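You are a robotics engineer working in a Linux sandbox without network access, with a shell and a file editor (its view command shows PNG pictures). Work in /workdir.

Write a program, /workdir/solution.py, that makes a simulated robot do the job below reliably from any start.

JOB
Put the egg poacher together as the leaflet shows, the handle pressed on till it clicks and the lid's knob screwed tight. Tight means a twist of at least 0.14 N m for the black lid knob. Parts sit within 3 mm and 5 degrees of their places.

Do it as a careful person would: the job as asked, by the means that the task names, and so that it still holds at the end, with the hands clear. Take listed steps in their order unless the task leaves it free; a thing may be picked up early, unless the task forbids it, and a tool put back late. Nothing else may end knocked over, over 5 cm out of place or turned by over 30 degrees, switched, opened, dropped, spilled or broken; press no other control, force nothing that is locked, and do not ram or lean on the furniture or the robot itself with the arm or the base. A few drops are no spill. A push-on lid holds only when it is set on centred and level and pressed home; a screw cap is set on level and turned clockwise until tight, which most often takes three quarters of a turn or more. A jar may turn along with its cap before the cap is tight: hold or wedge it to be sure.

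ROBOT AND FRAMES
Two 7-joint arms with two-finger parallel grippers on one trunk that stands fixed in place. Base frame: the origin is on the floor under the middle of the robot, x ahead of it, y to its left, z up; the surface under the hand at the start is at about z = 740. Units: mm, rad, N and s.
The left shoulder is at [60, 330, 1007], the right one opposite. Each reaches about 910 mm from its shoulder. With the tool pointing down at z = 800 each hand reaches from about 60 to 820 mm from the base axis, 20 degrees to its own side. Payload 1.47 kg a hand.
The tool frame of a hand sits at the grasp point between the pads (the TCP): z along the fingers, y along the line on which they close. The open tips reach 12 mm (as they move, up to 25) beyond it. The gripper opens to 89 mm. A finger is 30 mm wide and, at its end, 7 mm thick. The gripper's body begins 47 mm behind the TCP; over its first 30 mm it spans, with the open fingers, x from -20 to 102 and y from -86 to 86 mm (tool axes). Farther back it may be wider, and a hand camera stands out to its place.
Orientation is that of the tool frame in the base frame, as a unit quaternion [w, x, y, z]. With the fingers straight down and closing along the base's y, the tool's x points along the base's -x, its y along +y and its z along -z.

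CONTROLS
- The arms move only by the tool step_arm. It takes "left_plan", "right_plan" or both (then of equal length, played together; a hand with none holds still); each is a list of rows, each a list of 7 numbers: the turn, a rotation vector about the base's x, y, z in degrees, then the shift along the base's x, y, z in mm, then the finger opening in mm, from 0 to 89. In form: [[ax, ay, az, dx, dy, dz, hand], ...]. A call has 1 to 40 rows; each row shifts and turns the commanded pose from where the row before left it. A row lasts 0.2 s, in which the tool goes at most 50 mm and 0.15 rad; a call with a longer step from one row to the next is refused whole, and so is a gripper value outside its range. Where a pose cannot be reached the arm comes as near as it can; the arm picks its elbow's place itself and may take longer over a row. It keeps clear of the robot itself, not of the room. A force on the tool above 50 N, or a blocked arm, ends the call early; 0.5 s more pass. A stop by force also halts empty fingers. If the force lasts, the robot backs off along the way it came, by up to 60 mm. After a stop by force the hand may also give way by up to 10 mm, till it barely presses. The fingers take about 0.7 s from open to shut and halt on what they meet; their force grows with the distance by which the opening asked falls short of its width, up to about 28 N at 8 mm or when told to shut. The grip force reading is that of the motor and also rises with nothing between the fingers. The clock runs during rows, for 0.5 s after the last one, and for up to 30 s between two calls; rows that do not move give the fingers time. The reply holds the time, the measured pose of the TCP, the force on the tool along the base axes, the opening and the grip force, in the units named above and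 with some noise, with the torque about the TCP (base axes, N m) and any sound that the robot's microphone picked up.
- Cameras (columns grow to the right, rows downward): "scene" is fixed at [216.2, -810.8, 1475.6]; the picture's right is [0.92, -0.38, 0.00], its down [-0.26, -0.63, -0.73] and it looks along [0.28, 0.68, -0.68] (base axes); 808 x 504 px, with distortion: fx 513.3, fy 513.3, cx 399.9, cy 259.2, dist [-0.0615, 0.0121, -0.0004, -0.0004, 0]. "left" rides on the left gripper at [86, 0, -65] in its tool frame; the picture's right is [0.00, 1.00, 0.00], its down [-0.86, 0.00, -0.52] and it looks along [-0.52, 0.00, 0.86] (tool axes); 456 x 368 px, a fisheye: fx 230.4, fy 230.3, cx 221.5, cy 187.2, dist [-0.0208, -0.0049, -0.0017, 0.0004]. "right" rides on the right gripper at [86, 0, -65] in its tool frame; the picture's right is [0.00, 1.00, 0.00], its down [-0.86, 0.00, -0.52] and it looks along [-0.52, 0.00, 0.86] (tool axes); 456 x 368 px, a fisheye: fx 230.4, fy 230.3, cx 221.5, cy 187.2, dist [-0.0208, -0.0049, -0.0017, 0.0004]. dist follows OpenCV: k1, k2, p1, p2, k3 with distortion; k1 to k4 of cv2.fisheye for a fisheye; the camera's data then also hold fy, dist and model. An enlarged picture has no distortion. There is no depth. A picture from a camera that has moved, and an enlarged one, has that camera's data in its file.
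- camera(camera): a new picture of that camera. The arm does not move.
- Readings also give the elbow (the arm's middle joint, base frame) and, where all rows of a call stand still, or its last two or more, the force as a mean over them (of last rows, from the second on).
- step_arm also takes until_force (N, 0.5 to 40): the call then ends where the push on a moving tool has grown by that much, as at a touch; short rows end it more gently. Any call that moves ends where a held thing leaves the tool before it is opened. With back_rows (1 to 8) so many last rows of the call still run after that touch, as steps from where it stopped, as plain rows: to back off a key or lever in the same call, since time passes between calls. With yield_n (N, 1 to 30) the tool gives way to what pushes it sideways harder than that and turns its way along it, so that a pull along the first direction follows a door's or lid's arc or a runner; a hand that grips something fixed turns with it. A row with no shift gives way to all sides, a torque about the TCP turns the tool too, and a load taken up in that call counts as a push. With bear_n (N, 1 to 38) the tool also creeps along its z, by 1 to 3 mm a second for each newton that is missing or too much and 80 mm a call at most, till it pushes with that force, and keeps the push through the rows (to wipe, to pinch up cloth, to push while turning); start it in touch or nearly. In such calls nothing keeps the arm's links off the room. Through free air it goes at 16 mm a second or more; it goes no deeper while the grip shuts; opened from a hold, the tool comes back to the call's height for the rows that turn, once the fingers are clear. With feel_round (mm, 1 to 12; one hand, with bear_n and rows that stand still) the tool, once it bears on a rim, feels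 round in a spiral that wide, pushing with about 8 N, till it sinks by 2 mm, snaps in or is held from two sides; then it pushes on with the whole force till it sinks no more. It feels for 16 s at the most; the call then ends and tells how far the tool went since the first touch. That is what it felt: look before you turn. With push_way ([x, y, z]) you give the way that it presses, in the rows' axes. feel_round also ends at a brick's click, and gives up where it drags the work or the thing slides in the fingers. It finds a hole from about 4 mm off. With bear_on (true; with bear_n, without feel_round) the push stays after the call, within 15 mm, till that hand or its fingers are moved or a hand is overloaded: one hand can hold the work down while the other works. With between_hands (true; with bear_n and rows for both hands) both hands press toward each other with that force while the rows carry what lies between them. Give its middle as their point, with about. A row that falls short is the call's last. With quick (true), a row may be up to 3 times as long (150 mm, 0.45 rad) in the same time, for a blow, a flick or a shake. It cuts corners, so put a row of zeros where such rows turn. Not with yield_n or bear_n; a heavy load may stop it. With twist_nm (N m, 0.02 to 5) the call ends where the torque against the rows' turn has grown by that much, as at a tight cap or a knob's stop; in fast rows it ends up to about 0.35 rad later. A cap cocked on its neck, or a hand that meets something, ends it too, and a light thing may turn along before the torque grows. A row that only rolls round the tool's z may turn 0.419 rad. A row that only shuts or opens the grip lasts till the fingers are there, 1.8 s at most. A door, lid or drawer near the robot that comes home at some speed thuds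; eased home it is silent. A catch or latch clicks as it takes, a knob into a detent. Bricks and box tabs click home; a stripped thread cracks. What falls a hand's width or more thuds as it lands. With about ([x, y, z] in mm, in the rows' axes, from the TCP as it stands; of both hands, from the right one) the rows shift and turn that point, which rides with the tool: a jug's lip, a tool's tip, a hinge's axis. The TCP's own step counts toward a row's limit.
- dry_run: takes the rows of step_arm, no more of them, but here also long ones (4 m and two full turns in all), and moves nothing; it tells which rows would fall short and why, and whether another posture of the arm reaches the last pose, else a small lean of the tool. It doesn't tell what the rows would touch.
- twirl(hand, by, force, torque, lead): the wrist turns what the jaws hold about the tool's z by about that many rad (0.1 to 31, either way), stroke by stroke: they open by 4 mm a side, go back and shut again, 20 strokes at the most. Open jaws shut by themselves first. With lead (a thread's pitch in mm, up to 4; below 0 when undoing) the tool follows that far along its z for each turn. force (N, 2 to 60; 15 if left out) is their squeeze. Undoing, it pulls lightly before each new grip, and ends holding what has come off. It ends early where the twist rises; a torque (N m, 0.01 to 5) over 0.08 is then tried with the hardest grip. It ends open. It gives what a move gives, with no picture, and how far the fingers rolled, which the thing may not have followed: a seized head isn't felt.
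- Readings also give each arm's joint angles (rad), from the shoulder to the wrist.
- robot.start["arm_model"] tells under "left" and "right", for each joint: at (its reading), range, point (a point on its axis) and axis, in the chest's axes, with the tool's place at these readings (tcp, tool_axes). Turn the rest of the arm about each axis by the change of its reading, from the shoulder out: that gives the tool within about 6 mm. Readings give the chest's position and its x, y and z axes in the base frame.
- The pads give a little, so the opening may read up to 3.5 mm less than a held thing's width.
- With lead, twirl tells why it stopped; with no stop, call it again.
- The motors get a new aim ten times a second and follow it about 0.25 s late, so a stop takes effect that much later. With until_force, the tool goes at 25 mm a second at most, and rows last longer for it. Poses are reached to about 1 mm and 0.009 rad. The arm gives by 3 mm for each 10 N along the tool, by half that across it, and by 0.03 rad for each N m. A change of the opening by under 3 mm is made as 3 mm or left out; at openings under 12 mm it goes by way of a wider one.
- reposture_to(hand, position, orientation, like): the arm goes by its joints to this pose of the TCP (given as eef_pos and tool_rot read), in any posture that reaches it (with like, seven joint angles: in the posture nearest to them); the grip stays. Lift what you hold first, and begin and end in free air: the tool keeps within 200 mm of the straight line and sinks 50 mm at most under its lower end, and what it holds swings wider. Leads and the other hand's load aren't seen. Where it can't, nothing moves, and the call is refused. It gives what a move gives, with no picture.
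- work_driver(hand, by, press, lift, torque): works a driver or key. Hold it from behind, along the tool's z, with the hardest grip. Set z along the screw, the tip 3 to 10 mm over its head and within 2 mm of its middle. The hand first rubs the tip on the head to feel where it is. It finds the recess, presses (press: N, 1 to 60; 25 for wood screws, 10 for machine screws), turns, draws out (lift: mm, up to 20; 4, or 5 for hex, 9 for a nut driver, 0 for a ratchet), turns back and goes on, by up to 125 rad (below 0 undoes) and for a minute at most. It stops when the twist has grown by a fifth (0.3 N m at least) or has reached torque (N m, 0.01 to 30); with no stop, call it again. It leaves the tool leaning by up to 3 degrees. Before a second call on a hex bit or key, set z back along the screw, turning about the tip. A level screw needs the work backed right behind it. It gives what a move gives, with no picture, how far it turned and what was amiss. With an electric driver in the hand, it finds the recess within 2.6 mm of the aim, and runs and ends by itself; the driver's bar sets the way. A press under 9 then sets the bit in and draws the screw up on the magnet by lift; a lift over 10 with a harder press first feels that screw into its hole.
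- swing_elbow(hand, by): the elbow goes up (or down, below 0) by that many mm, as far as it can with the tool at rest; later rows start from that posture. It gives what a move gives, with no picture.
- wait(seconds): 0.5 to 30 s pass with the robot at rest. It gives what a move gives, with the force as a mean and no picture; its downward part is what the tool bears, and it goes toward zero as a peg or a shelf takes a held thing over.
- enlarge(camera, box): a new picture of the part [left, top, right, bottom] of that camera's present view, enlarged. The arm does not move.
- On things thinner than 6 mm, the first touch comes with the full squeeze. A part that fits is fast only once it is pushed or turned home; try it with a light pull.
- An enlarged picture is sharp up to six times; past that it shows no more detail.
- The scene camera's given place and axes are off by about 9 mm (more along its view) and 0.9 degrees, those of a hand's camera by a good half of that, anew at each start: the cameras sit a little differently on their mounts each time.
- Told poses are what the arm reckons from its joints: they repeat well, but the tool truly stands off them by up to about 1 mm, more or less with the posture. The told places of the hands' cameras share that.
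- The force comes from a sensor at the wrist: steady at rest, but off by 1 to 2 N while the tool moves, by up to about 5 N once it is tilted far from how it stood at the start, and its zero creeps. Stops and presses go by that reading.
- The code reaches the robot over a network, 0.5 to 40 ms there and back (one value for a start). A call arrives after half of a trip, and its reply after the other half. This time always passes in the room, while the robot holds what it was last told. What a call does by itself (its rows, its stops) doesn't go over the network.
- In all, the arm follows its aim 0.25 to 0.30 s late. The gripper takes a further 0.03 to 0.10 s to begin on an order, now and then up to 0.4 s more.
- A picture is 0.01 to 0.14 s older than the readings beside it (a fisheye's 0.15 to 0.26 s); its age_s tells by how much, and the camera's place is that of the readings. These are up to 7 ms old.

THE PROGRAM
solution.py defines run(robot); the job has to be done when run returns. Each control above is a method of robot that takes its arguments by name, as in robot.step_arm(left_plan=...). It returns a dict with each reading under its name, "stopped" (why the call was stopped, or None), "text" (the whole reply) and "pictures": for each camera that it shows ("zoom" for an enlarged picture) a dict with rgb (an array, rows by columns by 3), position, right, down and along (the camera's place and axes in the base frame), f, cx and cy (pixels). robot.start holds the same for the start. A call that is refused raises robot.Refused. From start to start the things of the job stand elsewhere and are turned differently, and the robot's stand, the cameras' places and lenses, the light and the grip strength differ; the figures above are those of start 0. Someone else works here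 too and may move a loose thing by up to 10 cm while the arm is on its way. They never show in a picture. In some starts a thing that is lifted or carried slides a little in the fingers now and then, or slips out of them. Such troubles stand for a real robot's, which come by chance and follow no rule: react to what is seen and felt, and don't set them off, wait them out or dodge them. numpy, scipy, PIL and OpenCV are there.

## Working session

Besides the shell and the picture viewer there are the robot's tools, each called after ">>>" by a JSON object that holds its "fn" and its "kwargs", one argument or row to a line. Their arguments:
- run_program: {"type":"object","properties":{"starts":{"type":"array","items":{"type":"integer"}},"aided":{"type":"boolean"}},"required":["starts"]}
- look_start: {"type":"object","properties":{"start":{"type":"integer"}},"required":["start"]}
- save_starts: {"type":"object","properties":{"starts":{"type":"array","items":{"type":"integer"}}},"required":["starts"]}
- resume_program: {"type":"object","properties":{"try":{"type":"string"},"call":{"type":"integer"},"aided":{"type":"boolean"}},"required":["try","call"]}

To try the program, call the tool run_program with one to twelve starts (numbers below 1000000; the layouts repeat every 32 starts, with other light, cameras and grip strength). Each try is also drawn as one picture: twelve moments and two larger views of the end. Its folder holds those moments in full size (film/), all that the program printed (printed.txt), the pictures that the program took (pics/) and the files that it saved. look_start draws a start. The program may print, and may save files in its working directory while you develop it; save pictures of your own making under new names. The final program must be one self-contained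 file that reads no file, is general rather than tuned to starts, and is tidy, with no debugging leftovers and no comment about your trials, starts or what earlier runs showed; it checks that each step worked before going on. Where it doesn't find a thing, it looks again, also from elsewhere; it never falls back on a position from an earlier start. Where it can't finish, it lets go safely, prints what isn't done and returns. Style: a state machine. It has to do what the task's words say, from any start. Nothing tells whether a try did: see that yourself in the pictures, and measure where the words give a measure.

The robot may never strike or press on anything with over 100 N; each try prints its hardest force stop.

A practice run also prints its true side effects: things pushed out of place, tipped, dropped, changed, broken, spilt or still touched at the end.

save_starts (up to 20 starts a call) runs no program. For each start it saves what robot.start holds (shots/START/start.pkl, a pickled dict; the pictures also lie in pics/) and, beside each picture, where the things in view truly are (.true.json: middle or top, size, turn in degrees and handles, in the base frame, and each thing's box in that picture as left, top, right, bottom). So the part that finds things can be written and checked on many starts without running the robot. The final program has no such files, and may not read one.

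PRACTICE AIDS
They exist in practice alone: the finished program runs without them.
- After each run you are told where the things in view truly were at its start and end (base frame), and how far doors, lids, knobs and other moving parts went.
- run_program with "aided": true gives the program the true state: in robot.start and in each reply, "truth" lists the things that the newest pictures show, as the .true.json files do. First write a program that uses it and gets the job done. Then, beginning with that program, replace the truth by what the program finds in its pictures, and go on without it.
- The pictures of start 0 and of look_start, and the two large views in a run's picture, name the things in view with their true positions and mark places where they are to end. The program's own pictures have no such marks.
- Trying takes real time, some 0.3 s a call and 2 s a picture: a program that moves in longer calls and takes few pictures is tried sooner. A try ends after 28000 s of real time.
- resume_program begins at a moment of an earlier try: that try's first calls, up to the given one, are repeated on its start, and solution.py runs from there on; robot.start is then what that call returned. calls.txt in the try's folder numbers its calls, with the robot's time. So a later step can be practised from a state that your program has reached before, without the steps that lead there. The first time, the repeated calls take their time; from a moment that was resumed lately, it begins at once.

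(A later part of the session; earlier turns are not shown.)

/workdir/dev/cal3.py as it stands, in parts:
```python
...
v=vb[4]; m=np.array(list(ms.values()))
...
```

```bash
cd /workdir; cat dev/cal2.py dev/cal3.py dev/mont.py; cat shots/0/pics/000_scene.true.json; cat shots/0/pics/000_right.json; ls start0/pics; ls runs/012_start0 runs/012_start0/pics; python3 -c "
import pickle
s=pickle.load(open('shots/0/start.pkl','rb'))
print(s.keys()); print(s['arm_model']); print({k:(v if k!='rgb' else v.shape) for k,v in s['pictures']['left'].items()})"
```

```text
from geo import *
import pickle
from mont import mont
c=pickle.load(open('/tmp/cal_r.pkl','rb')); ms={k:c[k] for k in c if k[0]=='m'}
R5='../runs/005_start0/z_'; R4='../runs/004_start0/z_'
def pan(x):
    f=lambda P:place(P,x['x'],x['y'],0,x['yaw'])
    return [(f(ring(x['R'],x['z'],96)),'g',1,False),(f(ring(x['r'],x['z'],96)),'l',0,False)]
vs=[V(R5+f'pan{i}') for i in range(4)]+[V(R4+f'pan{i}') for i in range(3)]
x=dict(x=599,y=-35,z=804,yaw=-51,R=101.5,r=98,**ms)
x=fit2(vs,pan,x,['x','y'],(4,3)); x=fit2(vs,pan,x,['x','y','z','R','r'],(3,2,2))
draw2(vs[4],x,pan,'/tmp/d0.png')
def ledge(x): return [(place(ring(x['rl'],x['zl'],96),x['x'],x['y'],0,0),'l',0,False)]
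for rl,zl in((90,785),(96,785),(85,744),(88,744)):
    y=fit2(vs,ledge,dict(x,rl=rl,zl=zl),['rl','zl'],(4,3,2,2))
def brk(x):
    f=lambda P:place(P,x['x'],x['y'],0,x['yaw'])
    return [(f(box(99,x['L'],x['W'],x['W'],x['z0'],x['z1'])),'g',1,True),(f(box(x['a'],x['b'],x['w'],x['w'],x['z1'],x['z2'],.5,.5)),'g',1,True),(f(lathe((x['R'],x['z']),(x['R'],x['z']-22))),None,0,True)]
def lug(x):
    f=lambda P:place(P,x['x'],x['y'],0,x['yaw'])
    return [(f(box(x['a'],x['b'],x['w'],x['w'],x['z1'],x['z2'],.5,.5)),'l',0,False)]
vl=[V(R5+f'lug{i}') for i in range(6)]+[V(R4+f'lug{i}') for i in range(3)]
x.update(L=148.5,W=26,z0=784,z1=787,a=120,b=140,w=8,z2=799)
x=fit2(vl,brk,x,['yaw','L','W','z0','z1'],(15,10,5,3))
x=fit2(vl,lug,x,['a','b','w','z2'],(10,8,5,3))
for i in(0,3,4):
    draw2(vl[i],x,lambda x:brk(x)+lug(x),f'/tmp/d1{i}.png')
def handle(x):
    f=lambda P:place(P,x['x'],x['y'],x['z'],x['yaw'])
    return [(f(box(0,x['hl'],x['hw'],x['hw'],0,x['h'],x['r0'],x['r0'])),'l',1,True),(f(box(x['hl']-2,x['xm'],x['w0'],x['w1'],0,x['h'])),'l',1,True),(f(box(x['xm'],x['L'],x['w1'],x['w2'],0,x['h'],0,x['r1'])),'l',1,True)]
vh=[V(R5+f'handle{i}') for i in range(4)]+[V(R5+f'head{i}') for i in range(4)]+[V(R4+f'handle{i}') for i in range(2)]
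h=dict(x=517+86.5*.848,y=-510-86.5*.53,z=740,yaw=148,hl=36,hw=26,h=18,r0=4,xm=120,w0=22,w1=28,w2=26,L=173,r1=6,**ms)
h=fit2(vh,handle,h,['x','y','yaw'],(15,10)); h=fit2(vh,handle,h,[k for k in h if k[0]!='m'],(8,5,3,2))
draw2(vh[3],h,handle,'/tmp/d20.png');draw2(vh[8],h,handle,'/tmp/d21.png')
def knob(x):
    f=lambda P:place(P,x['x'],x['y'],x['z'],0)
    return [(f(lathe((x['r'],0),(x['r'],x['z0']))),'l',1,True),(f(lathe((x['r'],x['z0']),(x['R'],x['z1']),(x['R'],x['z2']),(x['R']-.9,x['h']-.9),(x['R']-3,x['h']))),'l',1,True)]
vk=[V(R5+f'knob{i}') for i in range(3)]+[V(R4+'knob1')]
k=dict(x=640,y=-413,z=740,r=12,R=19,z0=13,z1=17,z2=25,h=28,**ms)
k=fit2(vk,knob,k,['x','y'],(25,15)); k=fit2(vk,knob,k,[q for q in k if q[0]!='m'],(8,5,3,2))
draw2(vk[0],k,knob,'/tmp/d30.png')
def post(x): return [(place(lathe((x['r'],0),(x['r'],x['h']-2),(x['r']-2,x['h'])),x['x'],x['y'],c['z'],0),'l',1,True)]
vp=[V(R5+f'rack{i}') for i in range(11)]
p=fit2(vp,post,dict(x=c['x'],y=c['y'],r=8,h=30,**ms),['x','y','r','h'],(5,3,2))
draw2(vp[8],p,post,'/tmp/d31.png')
mont(['/tmp/d0.png','/tmp/d10.png','/tmp/d13.png','/tmp/d14.png','/tmp/d20.png','/tmp/d21.png','/tmp/d30.png','/tmp/d31.png'],'/tmp/m.png',4)
from geo import *
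import pickle
from mont import mont
R6='../runs/006_start0/z_'
ms={'m%d'%i:0. for i in range(6)}
def lid(x):
    f=lambda P:place(P,x['x'],x['y'],0,0)
    return [(f(ring(x['R'],x['z'],96)),'g',1,False)]
vs=[V(R6+f'lid{i}') for i in range(10)]
x=dict(x=510,y=212,z=750,R=102,**ms)
x=fit2(vs,lid,x,['x','y']+list(ms),(25,15,10)); x=fit2(vs,lid,x,['x','y','z','R']+list(ms),(8,5,3,2,2))
ms={k:x[k] for k in ms}; pickle.dump(x,open('/tmp/cal_l.pkl','wb'))
def inner(x): return [(place(ring(x['r'],x['zi'],96),x['x'],x['y'],0,0),'l',-0,False)]
fit2(vs[:8],inner,dict(x,r=91,zi=x['z']),['r','zi'],(5,3,2))
def boss(x):
    f=lambda P:place(P,x['x'],x['y'],0,0)
    return [(f(ring(x['rb'],x['zb'])),'g',1,True),(f(lathe((x['rs'],x['zb']),(x['rs'],x['zs']-1),(x['rs']-1,x['zs']))),'g',1,True)]
vb=[V(R6+f'stud{i}') for i in range(4,10)]
y=fit2(vb,boss,dict(x,rb=12,zb=780,rs=3,zs=793),['x','y','rb','zb','zs'],(15,10,5,3,2))
draw2(vb[4],y,boss,'/tmp/d0.png');draw2(vs[8],x,lid,'/tmp/d1.png')
v=vb[4]; m=np.array(list(ms.values()))
for z in np.arange(760,796,4): print(z, v.proj(np.array([y['x']-y['rb'],y['y'],z]),m).round(1),end='; ')
print()
def cup(x):
    f=lambda P:place(P,x['x'],x['y'],x['z'],x['yaw'])
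    return [(f(lathe((x['R'],x['z0']),(x['R'],x['z1']))),'l',1,True),(f(lathe((x['r0'],0),(x['r1'],6),(x['r2'],14),(x['r3'],x['z0']))),'l',1,True),
       (f(np.array([(a,s*b,c) for a in(x['t0'],x['t1']) for s in(-1,1) for b,c in((x['tw'],x['z1']),(x['tw'],x['h']-3),(x['tw']-1,x['h']-1),(x['tw']-3,x['h']))])),'l',1,True)]
vc=[V(R6+f'cup{i}') for i in range(6)]
c=dict(x=643,y=393,z=740.5,yaw=9,R=36,z0=24,z1=27,r0=20,r1=25,r2=29,r3=31,t0=33,t1=36,tw=9,h=43,**ms)
c=fit2(vc,cup,c,['x','y','yaw'],(15,10)); c=fit2(vc,cup,c,[k for k in c if k[0]!='m'],(10,8,5,3,2))
draw2(vc[1],c,cup,'/tmp/d2.png');draw2(vc[5],c,cup,'/tmp/d3.png')
mont([f'/tmp/d{i}.png' for i in range(4)],'/tmp/m.png',4)
# room
import json
for s,pts in((0,[(198,128),(458,80),(807,405),(290,503),(529,56),(660,145),(560,270),(463,165)]),(11,[(98,111),(95,503),(683,52),(787,440),(322,183),(526,153)]),(10,[(83,358),(384,14),(618,105),(470,503),(290,213),(386,112)])):
    d=json.load(open(f'../shots/{s}/pics/000_scene.json'))
    K=np.array([[d['f'],0,d['cx']],[0,d['fy'],d['cy']],[0,0,1]]); u=cv2.undistortPoints(np.array(pts,float)[:,None],K,np.array(d['dist'],float))[:,0]
    r=np.c_[u,np.ones(len(u))]@np.array([d['right'],d['down'],d['along']]); p=np.array(d['position'])
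    print(s,(p+r*((740-p[2])/r[:,2])[:,None])[:,:2].round().tolist())
import sys,cv2,numpy as np,os
def mont(files,out,cols=3,rot=False,scale=1.0,gain=1.0):
    ims=[]
    for f in files:
        im=cv2.imread(f)
        if rot: im=im[::-1,::-1].copy()
        if gain!=1: im=(255*(im/255.)**(1/gain)).astype(np.uint8)
        if scale!=1: im=cv2.resize(im,None,fx=scale,fy=scale,interpolation=cv2.INTER_AREA if scale<1 else cv2.INTER_CUBIC)
        cv2.putText(im,os.path.basename(f)[:-4],(3,14),0,.5,(0,255,255),1)
        ims.append(im)
    h=max(i.shape[0] for i in ims); w=max(i.shape[1] for i in ims)
    rows=-(-len(ims)//cols)
    M=np.zeros((rows*h,cols*w,3),np.uint8)
    for k,im in enumerate(ims): M[k//cols*h:k//cols*h+im.shape[0],k%cols*w:k%cols*w+im.shape[1]]=im
    cv2.imwrite(out,M)
if __name__=='__main__':
    import argparse
    p=argparse.ArgumentParser(); p.add_argument('files',nargs='+'); p.add_argument('-o',default='/tmp/m.png'); p.add_argument('-c',type=int,default=3); p.add_argument('-r',action='store_true'); p.add_argument('-s',type=float,default=1); p.add_argument('-g',type=float,default=1)
    a=p.parse_args(); mont(a.files,a.o,a.c,a.r,a.s,a.g)
{"time_s": 0.0, "things": [{"name": "steel poaching pan", "centre": [614.0, -53.0, 772.0], "size": [250.0, 203.0, 64.0], "yaw": -51.0, "tilt": 0, "foot_top_z": [740.0, 804.0], "box": [374, 178, 488, 254]}, {"name": "cup rack", "centre": [564.0, -221.0, 756.0], "size": [189.0, 189.0, 32.0], "yaw": -50.0, "tilt": 0, "foot_top_z": [740.0, 772.0], "box": [395, 256, 493, 328]}, {"name": "black poaching cup", "centre": [714.0, 110.0, 761.0], "size": [72.0, 72.0, 43.0], "yaw": -56.0, "tilt": 0, "foot_top_z": [740.0, 783.0], "box": [425, 165, 455, 184]}, {"name": "black poaching cup", "centre": [718.0, 261.0, 761.0], "size":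 [72.0, 72.0, 43.0], "yaw": 68.0, "tilt": 0, "foot_top_z": [740.0, 783.0], "box": [402, 130, 430, 155]}, {"name": "black poaching cup", "centre": [643.0, 393.0, 761.0], "size": [72.0, 72.0, 43.0], "yaw": 9.0, "tilt": 0, "foot_top_z": [740.0, 783.0], "box": [367, 123, 384, 137]}, {"name": "black poaching cup", "centre": [462.0, 410.0, 761.0], "size": [72.0, 72.0, 43.0], "yaw": -142.0, "tilt": 0, "foot_top_z": [740.0, 783.0], "box": [293, 127, 319, 147]}, {"name": "glass poacher lid", "centre": [510.0, 212.0, 766.0], "size": [204.0, 204.0, 53.0], "yaw": -93.0, "tilt": 0, "foot_top_z": [740.0, 793.0], "box": [305, 152, 388, 201]}, {"name": "black lid knob", "centre": [640.0, -413.0, 754.0], "size": [38.0, 38.0, 28.0], "yaw": 78.0, "tilt": 0, "foot_top_z": [740.0, 768.0], "box": [521, 334, 544, 358]}, {"name": "clip-on pan handle", "centre": [517.0, -510.0, 749.0], "size": [173.0, 28.0, 18.0], "yaw": 148.0, "tilt": 0, "foot_top_z": [740.0, 758.0], "box": [442, 403, 557, 440]}]}{"position": [357.4, -130.0, 1102.4], "right": [-0.0005, 1.0, -0.0006], "down": [0.8558, 0.0008, 0.5174], "along": [0.5174, -0.0002, -0.8558], "f": 230.4, "cx": 221.5, "cy": 187.2, "fy": 230.3, "dist": [-0.0208, -0.0049, -0.0017, 0.0004], "model": "fisheye", "age_s": 0.214}000_left.json
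000_left.png
000_right.json
000_right.png
000_scene.json
000_scene.png
runs/012_start0:
calls.txt
film
film.png
pics
printed.txt
solution.py
z_boss.json
z_boss.png
z_cupheld0.json
z_cupheld0.png
z_cupheld1.json
z_cupheld1.png
z_cupheld2.json
z_cupheld2.png
z_cupheld3.json
z_cupheld3.png
z_cups.json
z_cups.png
z_lidheld.json
z_lidheld.png
z_rackheld.json
z_rackheld.png

runs/012_start0/pics:
029_scene.json
029_scene.png
030_left.json
030_left.png
031_right.json
031_right.png
040_zoom.json
040_zoom.png
047_scene.json
047_scene.png
048_left.json
048_left.png
049_right.json
049_right.png
057_zoom.json
057_zoom.png
070_zoom.json
070_zoom.png
083_zoom.json
083_zoom.png
095_zoom.json
095_zoom.png
102_zoom.json
102_zoom.png
103_scene.json
103_scene.png
104_left.json
104_left.png
105_right.json
105_right.png
108_zoom.json
108_zoom.png
113_zoom.json
113_zoom.png
119_scene.json
119_scene.png
120_left.json
120_left.png
121_right.json
121_right.png
dict_keys(['stopped', 'text', 'time_s', 'left_eef_pos', 'left_tool_rot', 'left_contact_force', 'left_ft_torque', 'left_opening', 'left_grip_force', 'left_joint angles', 'left_elbow', 'right_eef_pos', 'right_tool_rot', 'right_contact_force', 'right_ft_torque', 'right_opening', 'right_grip_force', 'right_joint angles', 'right_elbow', 'chest position', 'chest axes', 'pictures', 'arm_model'])
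{'left': {'at': [0.68522, -0.27175, -0.24312, 2.01167, -0.06667, 1.39487, -2.6796], 'range': [[-3.05433, 3.05433], [-2.02458, 2.05949], [-3.05433, 3.05433], [-0.05236, 3.15905], [-3.05433, 3.05433], [-1.65806, 3.10669], [-3.05433, 3.05433]], 'point': [[60.0, 330.0, 0.0], [60.0, 330.0, 0.0], [-0.9, 379.8, 282.3], [45.1, 358.5, 295.9], [361.3, 206.6, 312.0], [361.3, 206.6, 312.0], [429.4, 172.8, 214.9]], 'axis': [[0.0, 0.0, -1.0], [0.6329, 0.7743, 0.0], [0.2078, -0.1698, -0.9633], [0.4347, 0.8983, -0.0646], [-0.8812, 0.439, 0.1755], [0.4461, 0.895, 0.001], [-0.0001, -0.0011, 1.0]], 'slides': [False, False, False, False, False, False, False], 'tcp': [429.4, 173.0, 65.1], 'tool_axes': [[-1.0, 0.0005, -0.0001], [0.0005, 1.0, 0.0011], [0.0001, 0.0011, -1.0]]}, 'right': {'at': [0.96011, -0.17279, -0.4407, 2.00556, -0.07662, 1.29329, -2.59653], 'range': [[-3.05433, 3.05433], [-2.02458, 2.05949], [-3.05433, 3.05433], [-0.05236, 3.15905], [-3.05433, 3.05433], [-1.65806, 3.10669], [-3.05433, 3.05433]], 'point': [[60.0, -330.0, 0.0], [60.0, -330.0, 0.0], [31.1, -371.3, 288.6], [76.3, -345.8, 296.8], [378.9, -168.8, 277.3], [378.9, -168.8, 277.3], [443.9, -129.3, 180.3]], 'axis': [[0.0, 0.0, 1.0], [-0.8192, 0.5734, 0.0], [-0.0986, -0.1409, 0.9851], [-0.5, 0.8629, 0.0733], [0.8219, 0.4995, -0.2739], [-0.5194, 0.8545, -0.0002], [0.0002, -0.0001, -1.0]], 'slides': [False, False, False, False, False, False, False], 'tcp': [443.9, -129.3, 30.5], 'tool_axes': [[-1.0, -0.001, -0.0002], [-0.001, 1.0, -0.0001], [0.0002, -0.0001, -1.0]]}}
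{'position': array([ 343.6,  174.2, 1137.4]), 'right': array([1.2e-03, 1.0e+00, 5.0e-04]), 'down': array([ 0.856 , -0.0013,  0.517 ]), 'along': array([ 5.17e-01, -2.00e-04, -8.56e-01]), 'f': 230.4, 'cx': 221.5, 'cy': 187.2, 'fy': 230.3, 'dist': array([-0.0208, -0.0049, -0.0017,  0.0004]), 'model': 'fisheye', 'age_s': 0.176, 'rgb': (368, 456, 3)}
```

View /workdir/start0/pics/000_scene.png

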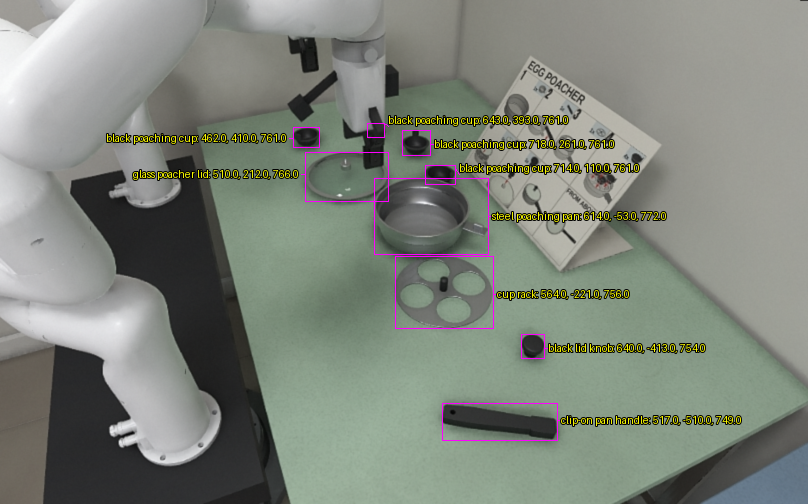

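```bash
cd /workdir; cat > dev/layouts.py <<'E'
import json,glob,numpy as np,cv2
def things(s):
    out=[]
    for c in('scene','left','right'):
        for t in json.load(open(f'/workdir/shots/{s}/pics/000_{c}.true.json'))['things']:
            if not any(t['name']==o['name'] and np.allclose(t['centre'],o['centre'],atol=2) for o in out): out.append(t)
    return out
if __name__=='__main__':
    ims=[]
    for s in range(16):
        im=np.full((300,480,3),255,np.uint8); k=.33
        px=lambda x,y:(int(240-y*k),int(330-x*k))
        for sy in(330,-330): cv2.circle(im,px(60,sy),int(700*k),(200,200,200),1)
        T=things(s)
        for t in T:
            x,y,_=t['centre']; a=np.radians(t['yaw']); u=np.array([np.cos(a),np.sin(a)]); n=t['name']
            if 'poaching pan' in n:
                c=np.array([x,y])-23.5*u; cv2.circle(im,px(*c),int(101*k),(0,0,0),2); cv2.line(im,px(*(c+101*u)),px(*(c+148*u)),(0,0,0),5); cv2.line(im,px(*(c+112*u)),px(*(c+286*u)),(200,150,150),1)
            elif 'rack' in n: cv2.circle(im,px(x,y),int(95*k),(255,0,0),1)
            elif 'cup' in n: cv2.circle(im,px(x,y),int(36*k),(0,0,255),1); cv2.line(im,px(x,y),px(*(np.array([x,y])+45*u)),(0,0,255),2)
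            elif 'poacher lid' in n: cv2.circle(im,px(x,y),int(102*k),(0,160,0),1)
            elif 'knob' in n: cv2.circle(im,px(x,y),int(19*k),(0,0,0),-1)
            elif 'handle' in n: c=np.array([x,y]); cv2.line(im,px(*(c-87*u)),px(*(c+87*u)),(0,0,0),4); cv2.circle(im,px(*(c-69*u)),6,(0,0,255),-1)
            else: print(s,t)
        cv2.putText(im,f'{s} n={len(T)}',(4,16),0,.6,(0,0,0),1); cv2.rectangle(im,(0,0),(479,299),(0,0,0),1); ims.append(im)
    cv2.imwrite('/tmp/lay.png',np.vstack([np.hstack(ims[i:i+4]) for i in range(0,16,4)]))
E
python3 dev/layouts.py; python3 dev/mont.py shots/{0,1,2,3,4,5,6,7,8,9,10,11}/pics/000_scene.png -c 3 -s .7 -o /tmp/m.png
```

```text
(no output)
```

View /tmp/lay.png

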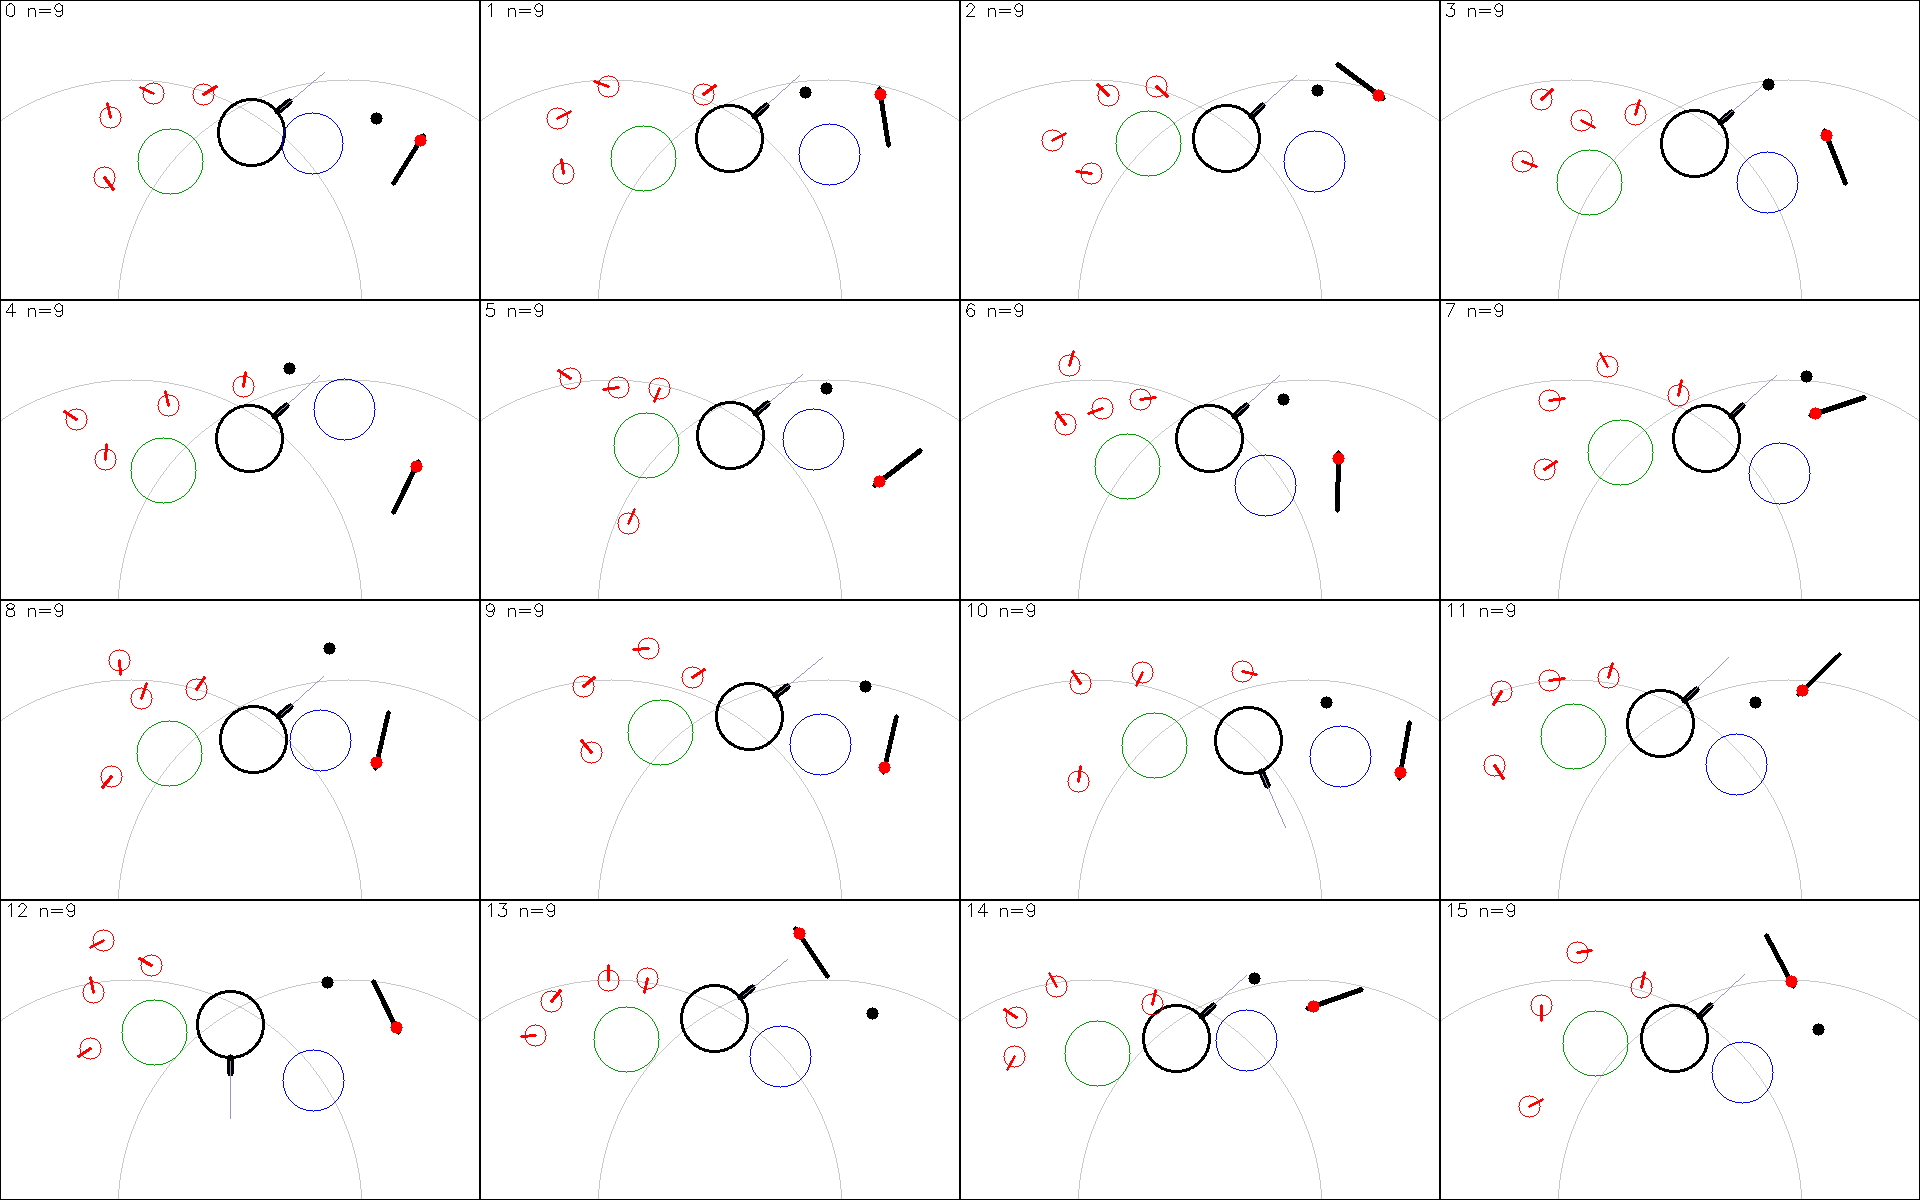

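View /tmp/m.png

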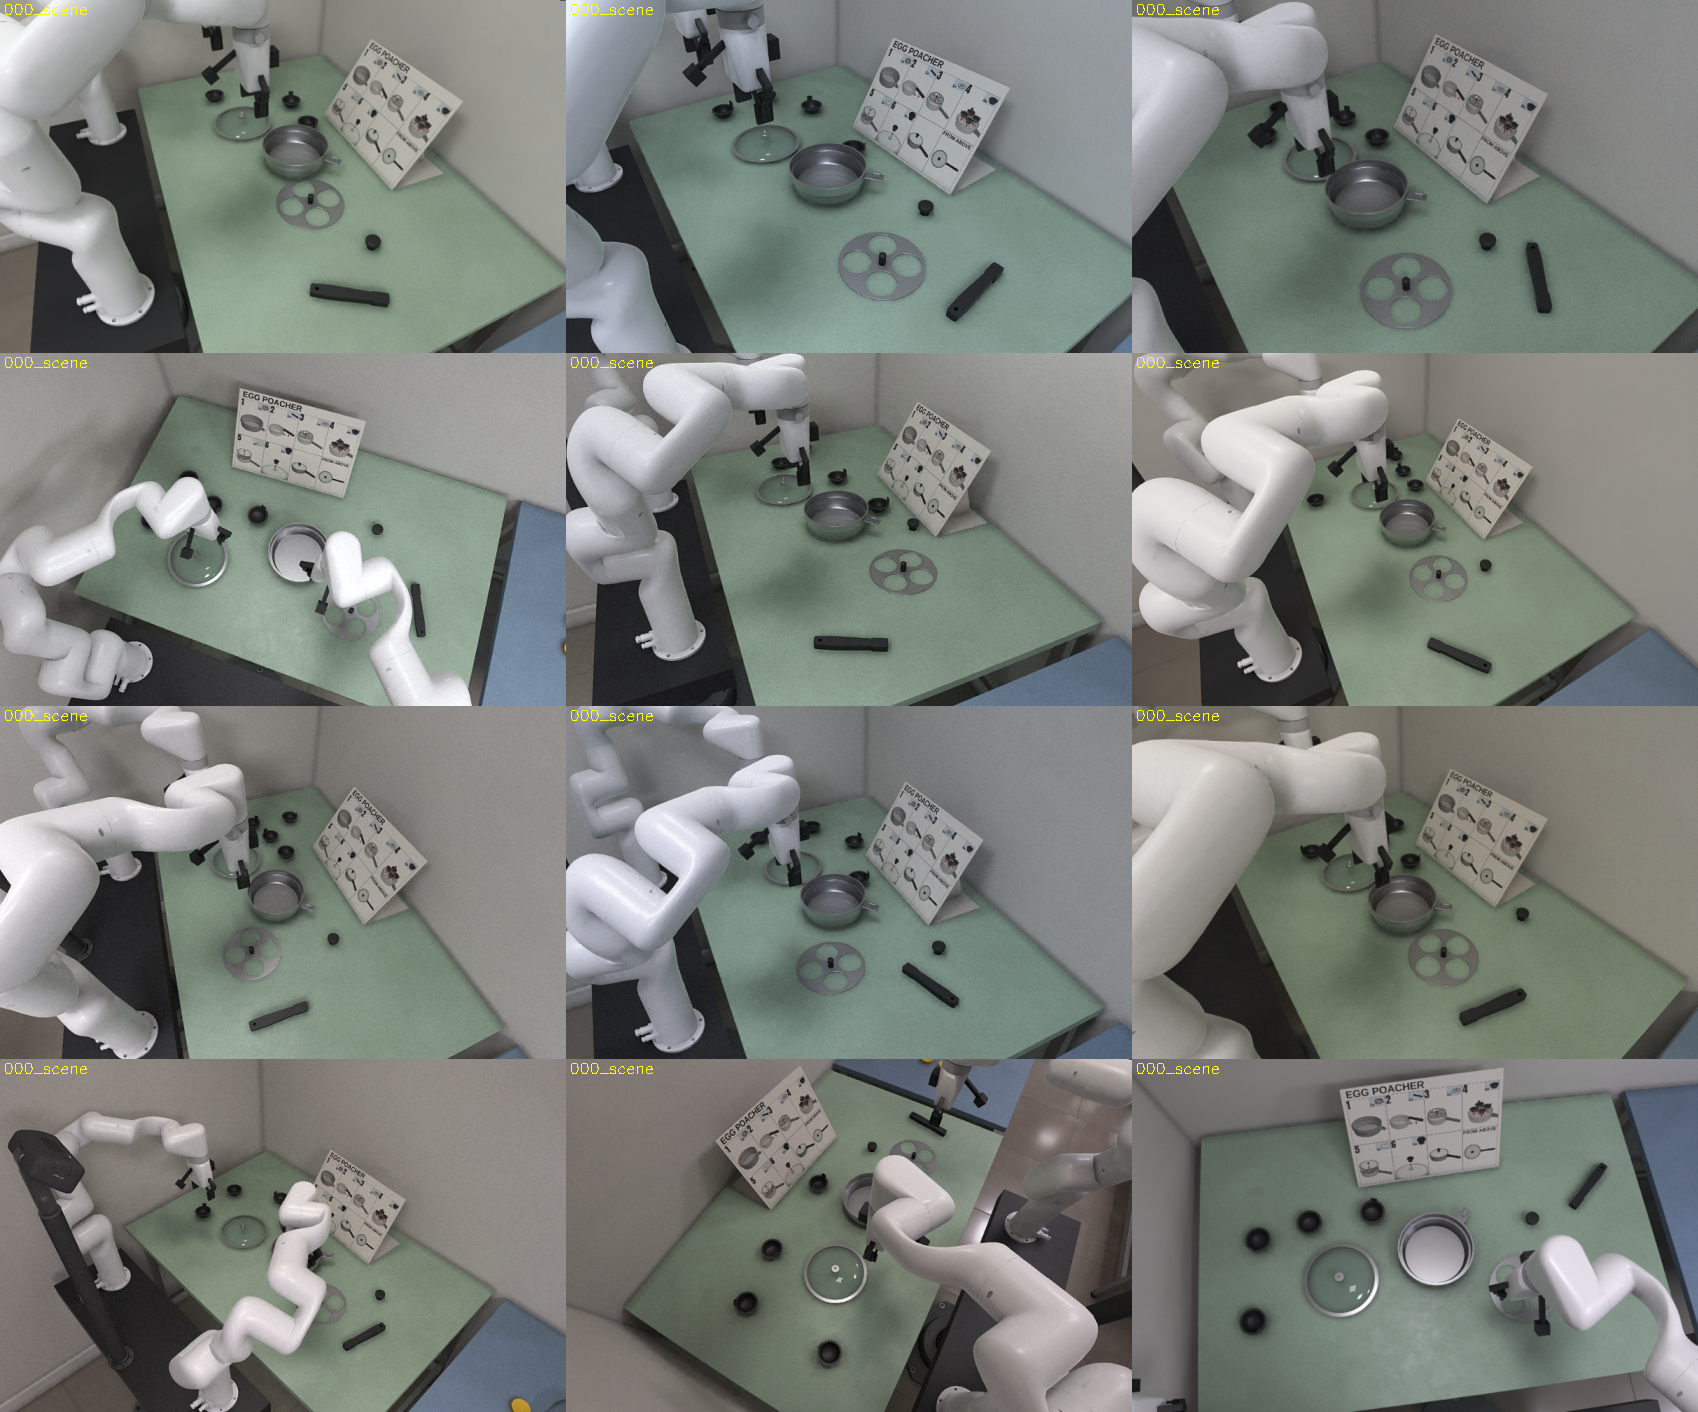

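```bash
cd /workdir; python3 dev/mont.py shots/{0,3,9,10,12,13}/pics/000_{left,right}.png -c 4 -r -o /tmp/m.png; python3 - <<'E'
import pickle,numpy as np
for s in range(16):
    d=pickle.load(open(f'shots/{s}/start.pkl','rb'))
    print(s,*[(d[h+'_eef_pos'],d[h+'_tool_rot']) for h in('left','right')], d['pictures']['left']['f'],d['pictures']['right']['f'], d['chest position'])
E
```

```text
0 ([429.4, 173.0, 1072.0], [0.0, 0.0, 1.0, 0.001]) ([443.9, -129.2, 1037.7], [0.0, -0.001, 1.0, 0.0]) 230.4 230.4 [-0.0, -0.1, 1006.8]
1 ([358.9, 156.2, 1087.4], [0.0, 0.001, 1.0, 0.0]) ([372.2, -122.8, 1075.5], [0.0, 0.001, 1.0, 0.0]) 230.4 230.4 [0.1, -0.1, 1007.0]
2 ([411.2, 212.3, 1020.3], [0.0, 0.0, 1.0, -0.001]) ([436.3, -153.9, 997.5], [0.0, 0.0, 1.0, 0.0]) 230.4 230.4 [-0.1, -0.1, 1006.9]
3 ([459.0, 208.0, 1001.9], [0.001, -0.001, 1.0, 0.0]) ([432.1, -165.8, 1048.7], [0.001, 0.0, 1.0, 0.0]) 230.4 230.4 [0.1, 0.0, 1007.0]
4 ([415.2, 204.2, 1047.9], [-0.002, 0.0, 1.0, 0.001]) ([431.9, -166.7, 1031.6], [0.0, 0.0, 1.0, 0.0]) 230.4 230.4 [0.0, -0.1, 1007.0]
5 ([395.3, 240.9, 1060.3], [0.0, 0.0, 1.0, 0.0]) ([433.7, -161.5, 1066.3], [0.001, 0.001, 1.0, 0.0]) 230.4 230.4 [0.1, -0.1, 1007.1]
6 ([420.0, 194.0, 1040.9], [0.001, 0.0, 1.0, 0.0]) ([448.7, -114.7, 1041.4], [0.0, 0.0, 1.0, -0.001]) 230.4 230.4 [-0.0, 0.1, 1007.0]
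7 ([440.2, 142.4, 1015.2], [-0.001, 0.0, 1.0, 0.0]) ([410.3, -214.5, 1030.8], [0.001, 0.001, 1.0, 0.0]) 230.4 230.4 [0.0, 0.0, 1006.9]
8 ([456.7, 240.4, 1077.8], [0.001, 0.0, 1.0, 0.001]) ([446.2, -122.4, 1019.7], [0.0, 0.0, 1.0, 0.0]) 230.4 230.4 [0.0, -0.2, 1006.9]
9 ([475.4, 253.2, 995.2], [0.002, 0.002, 1.0, 0.001]) ([487.2, -263.0, 1022.4], [0.001, 0.001, 1.0, 0.0]) 230.4 230.4 [0.2, -0.0, 1007.1]
10 ([452.0, 100.7, 1021.4], [0.0, 0.0, 1.0, 0.0]) ([473.1, -353.3, 1058.3], [0.0, 0.0, 1.0, 0.0]) 230.4 230.4 [-0.0, 0.1, 1007.0]
11 ([296.8, 651.9, 1067.5], [-0.002, 0.001, 1.0, 0.0]) ([451.9, -98.5, 996.1], [0.0, -0.001, 1.0, 0.0]) 230.4 230.4 [0.1, -0.2, 1007.0]
12 ([243.8, 559.2, 1076.5], [-0.001, 0.001, 1.0, 0.0]) ([451.8, -100.7, 1026.7], [0.0, 0.0, 1.0, 0.0]) 230.4 230.4 [-0.0, 0.1, 1007.1]
13 ([403.6, 226.1, 1083.5], [-0.001, 0.0, 1.0, 0.0]) ([387.0, -60.9, 1078.1], [0.0, 0.0, 1.0, 0.0]) 230.4 230.4 [0.0, -0.1, 1007.3]
14 ([441.9, 302.3, 1021.1], [0.001, 0.001, 1.0, 0.0]) ([452.0, -102.3, 1017.9], [0.001, 0.0, 1.0, 0.001]) 230.4 230.4 [0.1, 0.1, 1007.0]
15 ([412.5, 211.3, 1081.6], [0.001, -0.002, 1.0, 0.0]) ([450.8, -104.1, 1000.7], [0.0, -0.002, 1.0, 0.0]) 230.4 230.4 [-0.1, 0.1, 1007.3]
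```

View /tmp/m.png

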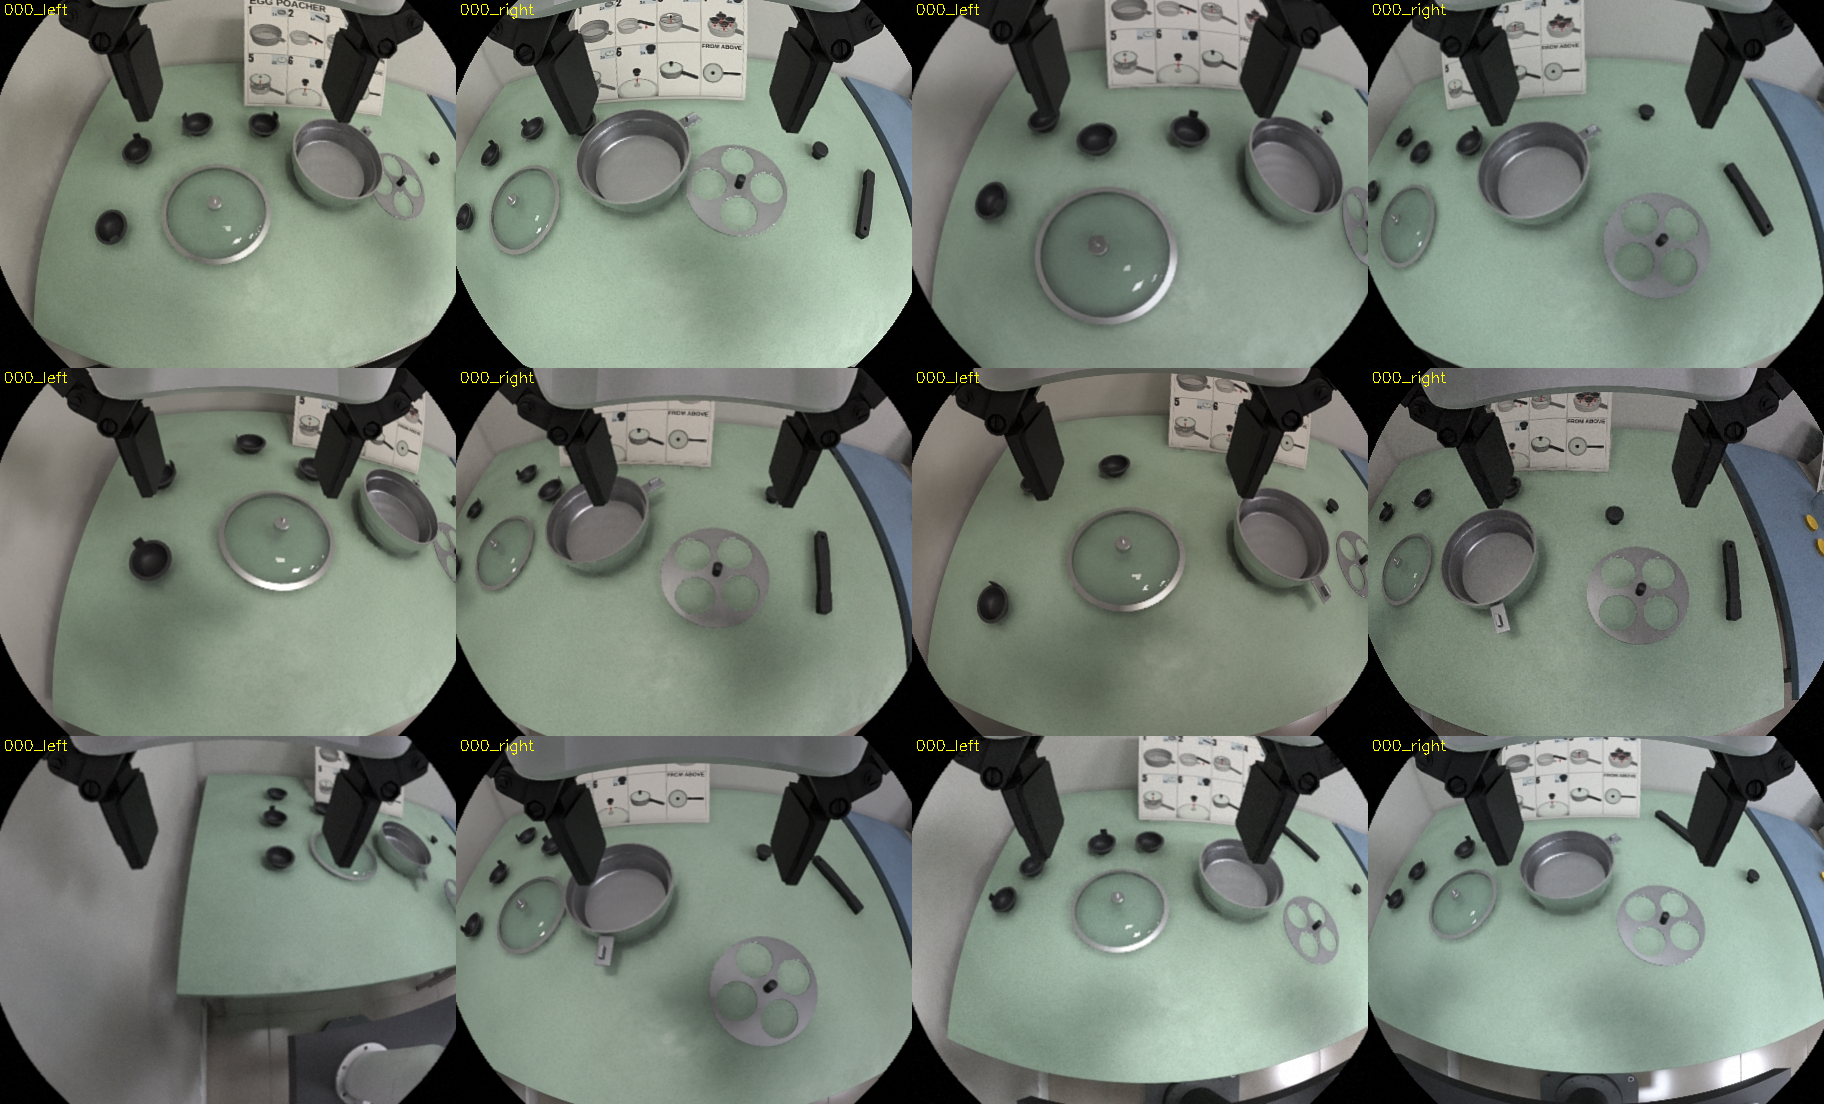

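```bash
cd /workdir; python3 - <<'E'
import sys; sys.path.insert(0,'dev')
from layouts import *
for s in range(16):
    T=things(s); p=[t for t in T if 'poaching pan' in t['name']][0]; a=np.radians(p['yaw']); u=np.array([np.cos(a),np.sin(a)]); c=np.array(p['centre'][:2])-23.5*u
    L=np.array([60,330]);R=np.array([60,-330]); d=lambda a,b:int(np.linalg.norm(np.array(a)[:2]-b))
    g=lambda n:[t for t in T if n in t['name']]
    h=g('handle')[0]; ha=np.radians(h['yaw']); hu=np.array([np.cos(ha),np.sin(ha)]); hc=np.array(h['centre'][:2])
    print(s,'pan',c.round(),p['yaw'],'L',d(c,L),'R',d(c,R),'lugR',d(c+130*u,R),'cup-pan',min(d(t['centre'],c) for t in g('poaching cup')),'rack-pan',d(g('rack')[0]['centre'],c),'lid-pan',d(g('poacher lid')[0]['centre'],c),'cupsL',[d(t['centre'],L) for t in g('poaching cup')],'knobR',d(g('knob')[0]['centre'],R),'head/tail',d(hc-69*hu,R),d(hc+69*hu,R))
E
grep -h "STOP" runs/*/printed.txt | sort | uniq -c | sort -rn | head; for f in runs/012_start0/z_{cups,boss,lidheld}.json; do python3 -c "
import json,sys
d=json.load(open('$f')); print({k:d[k] for k in d if k not in('tp','tR')})"; done; cat runs/012_start0/solution.py | sed -n '76,200p'
```

```text
0 pan [599. -35.] -51.0 L 650 R 614 lugR 650 cup-pan 184 rack-pan 189 lid-pan 262 cupsL [690, 661, 586, 409] knobR 585 head/tail 559 423
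1 pan [580. -30.] -48.0 L 632 R 600 lugR 640 cup-pan 155 rack-pan 305 lid-pan 268 cupsL [711, 678, 603, 438] knobR 663 head/tail 671 547
2 pan [580. -80.] -48.0 L 662 R 577 lugR 626 cup-pan 263 rack-pan 275 lid-pan 235 cupsL [707, 654, 526, 413] knobR 666 head/tail 684 741
3 pan [565. -44.] -50.0 L 628 R 580 lugR 617 cup-pan 200 rack-pan 249 lid-pan 339 cupsL [623, 575, 644, 474] knobR 687 head/tail 540 431
4 pan [580. -30.] -48.0 L 632 R 600 lugR 640 cup-pan 157 rack-pan 299 lid-pan 279 cupsL [757, 630, 600, 464] knobR 754 head/tail 480 342
5 pan [590. -31.] -50.0 L 641 R 608 lugR 645 cup-pan 256 rack-pan 252 lid-pan 256 cupsL [689, 675, 712, 269] knobR 673 head/tail 418 540
6 pan [580. -30.] -48.0 L 632 R 600 lugR 640 cup-pan 240 rack-pan 221 lid-pan 264 cupsL [657, 613, 743, 568] knobR 644 head/tail 467 332
7 pan [580. -80.] -48.0 L 662 R 577 lugR 626 cup-pan 155 rack-pan 244 lid-pan 263 cupsL [727, 745, 638, 434] knobR 710 head/tail 602 673
8 pan [578. -42.] -48.0 L 637 R 593 lugR 634 cup-pan 229 rack-pan 201 lid-pan 259 cupsL [696, 643, 758, 410] knobR 794 head/tail 454 592
9 pan [646. -89.] -51.0 L 720 R 633 lugR 682 cup-pan 209 rack-pan 232 lid-pan 274 cupsL [746, 801, 682, 482] knobR 688 head/tail 465 602
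10 pan [ 575. -147.] -157.0 L 701 R 546 lugR 416 cup-pan 208 rack-pan 282 lid-pan 286 cupsL [855, 737, 686, 391] knobR 631 head/tail 500 629
11 pan [626.  58.] -46.0 L 627 R 685 lugR 719 cup-pan 211 rack-pan 260 lid-pan 267 cupsL [713, 699, 696, 494] knobR 637 head/tail 667 774
12 pan [624.  29.] 180.0 L 638 R 668 lugR 562 cup-pan 296 rack-pan 305 lid-pan 230 cupsL [743, 821, 669, 506] knobR 693 head/tail 572 683
13 pan [640.  17.] -51.0 L 659 R 676 lugR 706 cup-pan 236 rack-pan 229 lid-pan 272 cupsL [711, 697, 657, 575] knobR 611 head/tail 843 723
14 pan [580.  70.] -48.0 L 581 R 656 lugR 679 cup-pan 126 rack-pan 211 lid-pan 243 cupsL [648, 686, 625, 521] knobR 722 head/tail 616 679
15 pan [579.  15.] -47.0 L 606 R 623 lugR 657 cup-pan 186 rack-pan 229 lid-pan 240 cupsL [709, 780, 626, 337] knobR 556 head/tail 694 818
      3 STOP stopped in row 9 (left hand): the force on the tool changed by as much as was asked; the commanded pose now lies on the row's line, as far along as the tool got
      3 STOP stopped in row 7 (left hand): the force on the tool changed by as much as was asked; the commanded pose now lies on the row's line, as far along as the tool got
      1 STOP stopped in row 9 (right hand): the force on the tool changed by as much as was asked; the commanded pose now lies on the row's line, as far along as the tool got
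      1 STOP stopped in row 8 (left hand): the force on the tool passed its limit at 50 N (the readings are from after the stop); the commanded pose is now the measured one
      1 STOP stopped in row 8 (left hand): the force on the tool changed by as much as was asked; the commanded pose now lies on the row's line, as far along as the tool got
      1 STOP stopped in row 5 (right hand): the torque grew by the amount asked; the commanded pose is now the measured one
      1 STOP stopped in row 2 (left hand): the arm was blocked; the commanded pose is now the measured one
      1 STOP stopped in row 17 (left hand): the force on the tool changed by as much as was asked; the commanded pose now lies on the row's line, as far along as the tool got
      1 STOP stopped in row 13 (left hand): the force on the tool changed by as much as was asked; the commanded pose now lies on the row's line, as far along as the tool got
      1 STOP stopped in row 12 (right hand): the force on the tool changed by as much as was asked; the commanded pose now lies on the row's line, as far along as the tool got
{'position': [602.0, -121.3, 1015.7], 'right': [-1.0, -0.0005, 0.001], 'down': [0.0001, 0.8555, 0.5179], 'along': [-0.0011, 0.5179, -0.8555], 'f': 377.6, 'cx': 231.8, 'cy': 328.1, 'age_s': 0.185, 'hand': 'left', 'box': [114, 39, 326, 252]}
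{'position': [510.9, 128.7, 861.7], 'right': [-1.0, 0.0002, -0.0], 'down': [0.0001, 0.8565, 0.5161], 'along': [0.0002, 0.5161, -0.8565], 'f': 443.1, 'cx': 227.8, 'cy': 67.0, 'age_s': 0.178, 'hand': 'left', 'box': [130, 157, 313, 341]}
{'position': [601.7, -118.7, 944.5], 'right': [-1.0, -0.0009, -0.003], 'down': [-0.0024, 0.856, 0.5169], 'along': [0.0021, 0.5169, -0.856], 'f': 208.9, 'cx': 231.5, 'cy': 183.6, 'age_s': 0.182, 'hand': 'left', 'box': [68, 55, 372, 359]}
def U(a): return np.array([np.cos(np.radians(a)),np.sin(np.radians(a)),0])
def show(r,h):
    print('  ',r['time_s'],r[h+'_eef_pos'],'F',r[h+'_contact_force'],r.get(h+'_mean force'),'T',r[h+'_ft_torque'],'op',r[h+'_opening'],r[h+'_grip_force'],{k:v for k,v in r.items() if not k.startswith(('left','right','chest','truth','text','pictures','time','stopped'))})
def run(robot):
    x=X(robot); x.op={'left':10,'right':0}
    def T(n):
        d={}
        for c in ('scene','left','right'):
            for t in truth(robot.camera(camera=c),n): d[tuple(t['centre'])]=t
        for t in d.values(): print('   T',t['name'],t['centre'],t['yaw'],t['tilt'],t['foot_top_z'])
        return list(d.values())
    Z=lambda z:np.array([0,0,z])
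    r=x.step('right',[[0,0,0,0,0,0,0]]*10,bear_n=32); show(r,'right')
    x.grip('right',40)
    x.step('right',[[0,0,0,0,0,30,40]]*4); x.step('left',[[0,0,0,0,0,30,10]]*6)
    x.to('left',[500,300,950],309)
    t=T('steel')[0]; py=t['yaw']; pan=np.array([*t['centre'][:2],0])-23.5*U(py)
    rk=np.array([563.2,-221,0])
    x.to('right',rk+Z(900),-90,op=50); x.to('right',rk+Z(771),-90); x.grip('right',0)
    x.to('right',rk+[0,-15,775],-90); r=x.to('right',rk+[0,-15,870],-90,still=5); show(r,'right')
    x.to('right',pan+Z(860),-90+py+50); x.zoom('right',pan+Z(815),110,'rackheld')
    x.to('right',pan+Z(825),-90+py+50)
    r=x.step('right',[[0,0,0,0,0,-2,0]]*12,until_force=3); show(r,'right')
    x.grip('right',40); x.step('right',[[0,0,0,0,0,30,40]]*4); x.to('right',[500,-350,950],-90)
    T('rack')
    for k,(c,a) in enumerate([((714,110),-56),((718,261),68),((643,393),9),((462,410),-142)]):
        c=np.array([c[0],c[1]+1.8,0]); depth=[4,8,12,8][k]
        x.to('left',c+Z(880),a+180,op=89); x.to('left',c+Z(740+25-depth+18.3),a+180); r=x.grip('left',0)
        r=x.to('left',c+Z(870),a+180,still=5); show(r,'left')
        b=py+45+90*k; hole=pan+[0,1.8,0]+54.1*U(b)
        x.to('left',hole+Z(850),b+180); x.zoom('left',hole+Z(830),75,f'cupheld{k}')
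        x.to('left',hole+Z(815),b+180)
        r=x.step('left',[[0,0,0,0,0,-2,0]]*12,until_force=3); show(r,'left')
        r=x.grip('left',84); show(r,'left'); x.step('left',[[0,0,0,0,0,25,84]]*3)
    x.to('left',pan+Z(950),90); x.zoom('left',pan+Z(790),120,'cups'); T('cup')
    lid=np.array([510.2,214,0])
    x.to('left',lid+Z(880),90,op=60); x.to('left',lid+Z(740+31.5+24.8),90); x.zoom('left',lid+Z(780),50,'boss'); x.grip('left',0)
    r=x.to('left',lid+Z(900),90,still=5); show(r,'left')
    x.to('left',pan+[0,1.8,880],90); x.zoom('left',pan+Z(830),110,'lidheld')
    r=x.step('left',[[0,0,0,0,0,-2,0]]*20,until_force=6); show(r,'left')
    x.grip('left',50); x.step('left',[[0,0,0,0,0,25,50]]*3); x.to('left',[500,300,950],90)
    T('')
```

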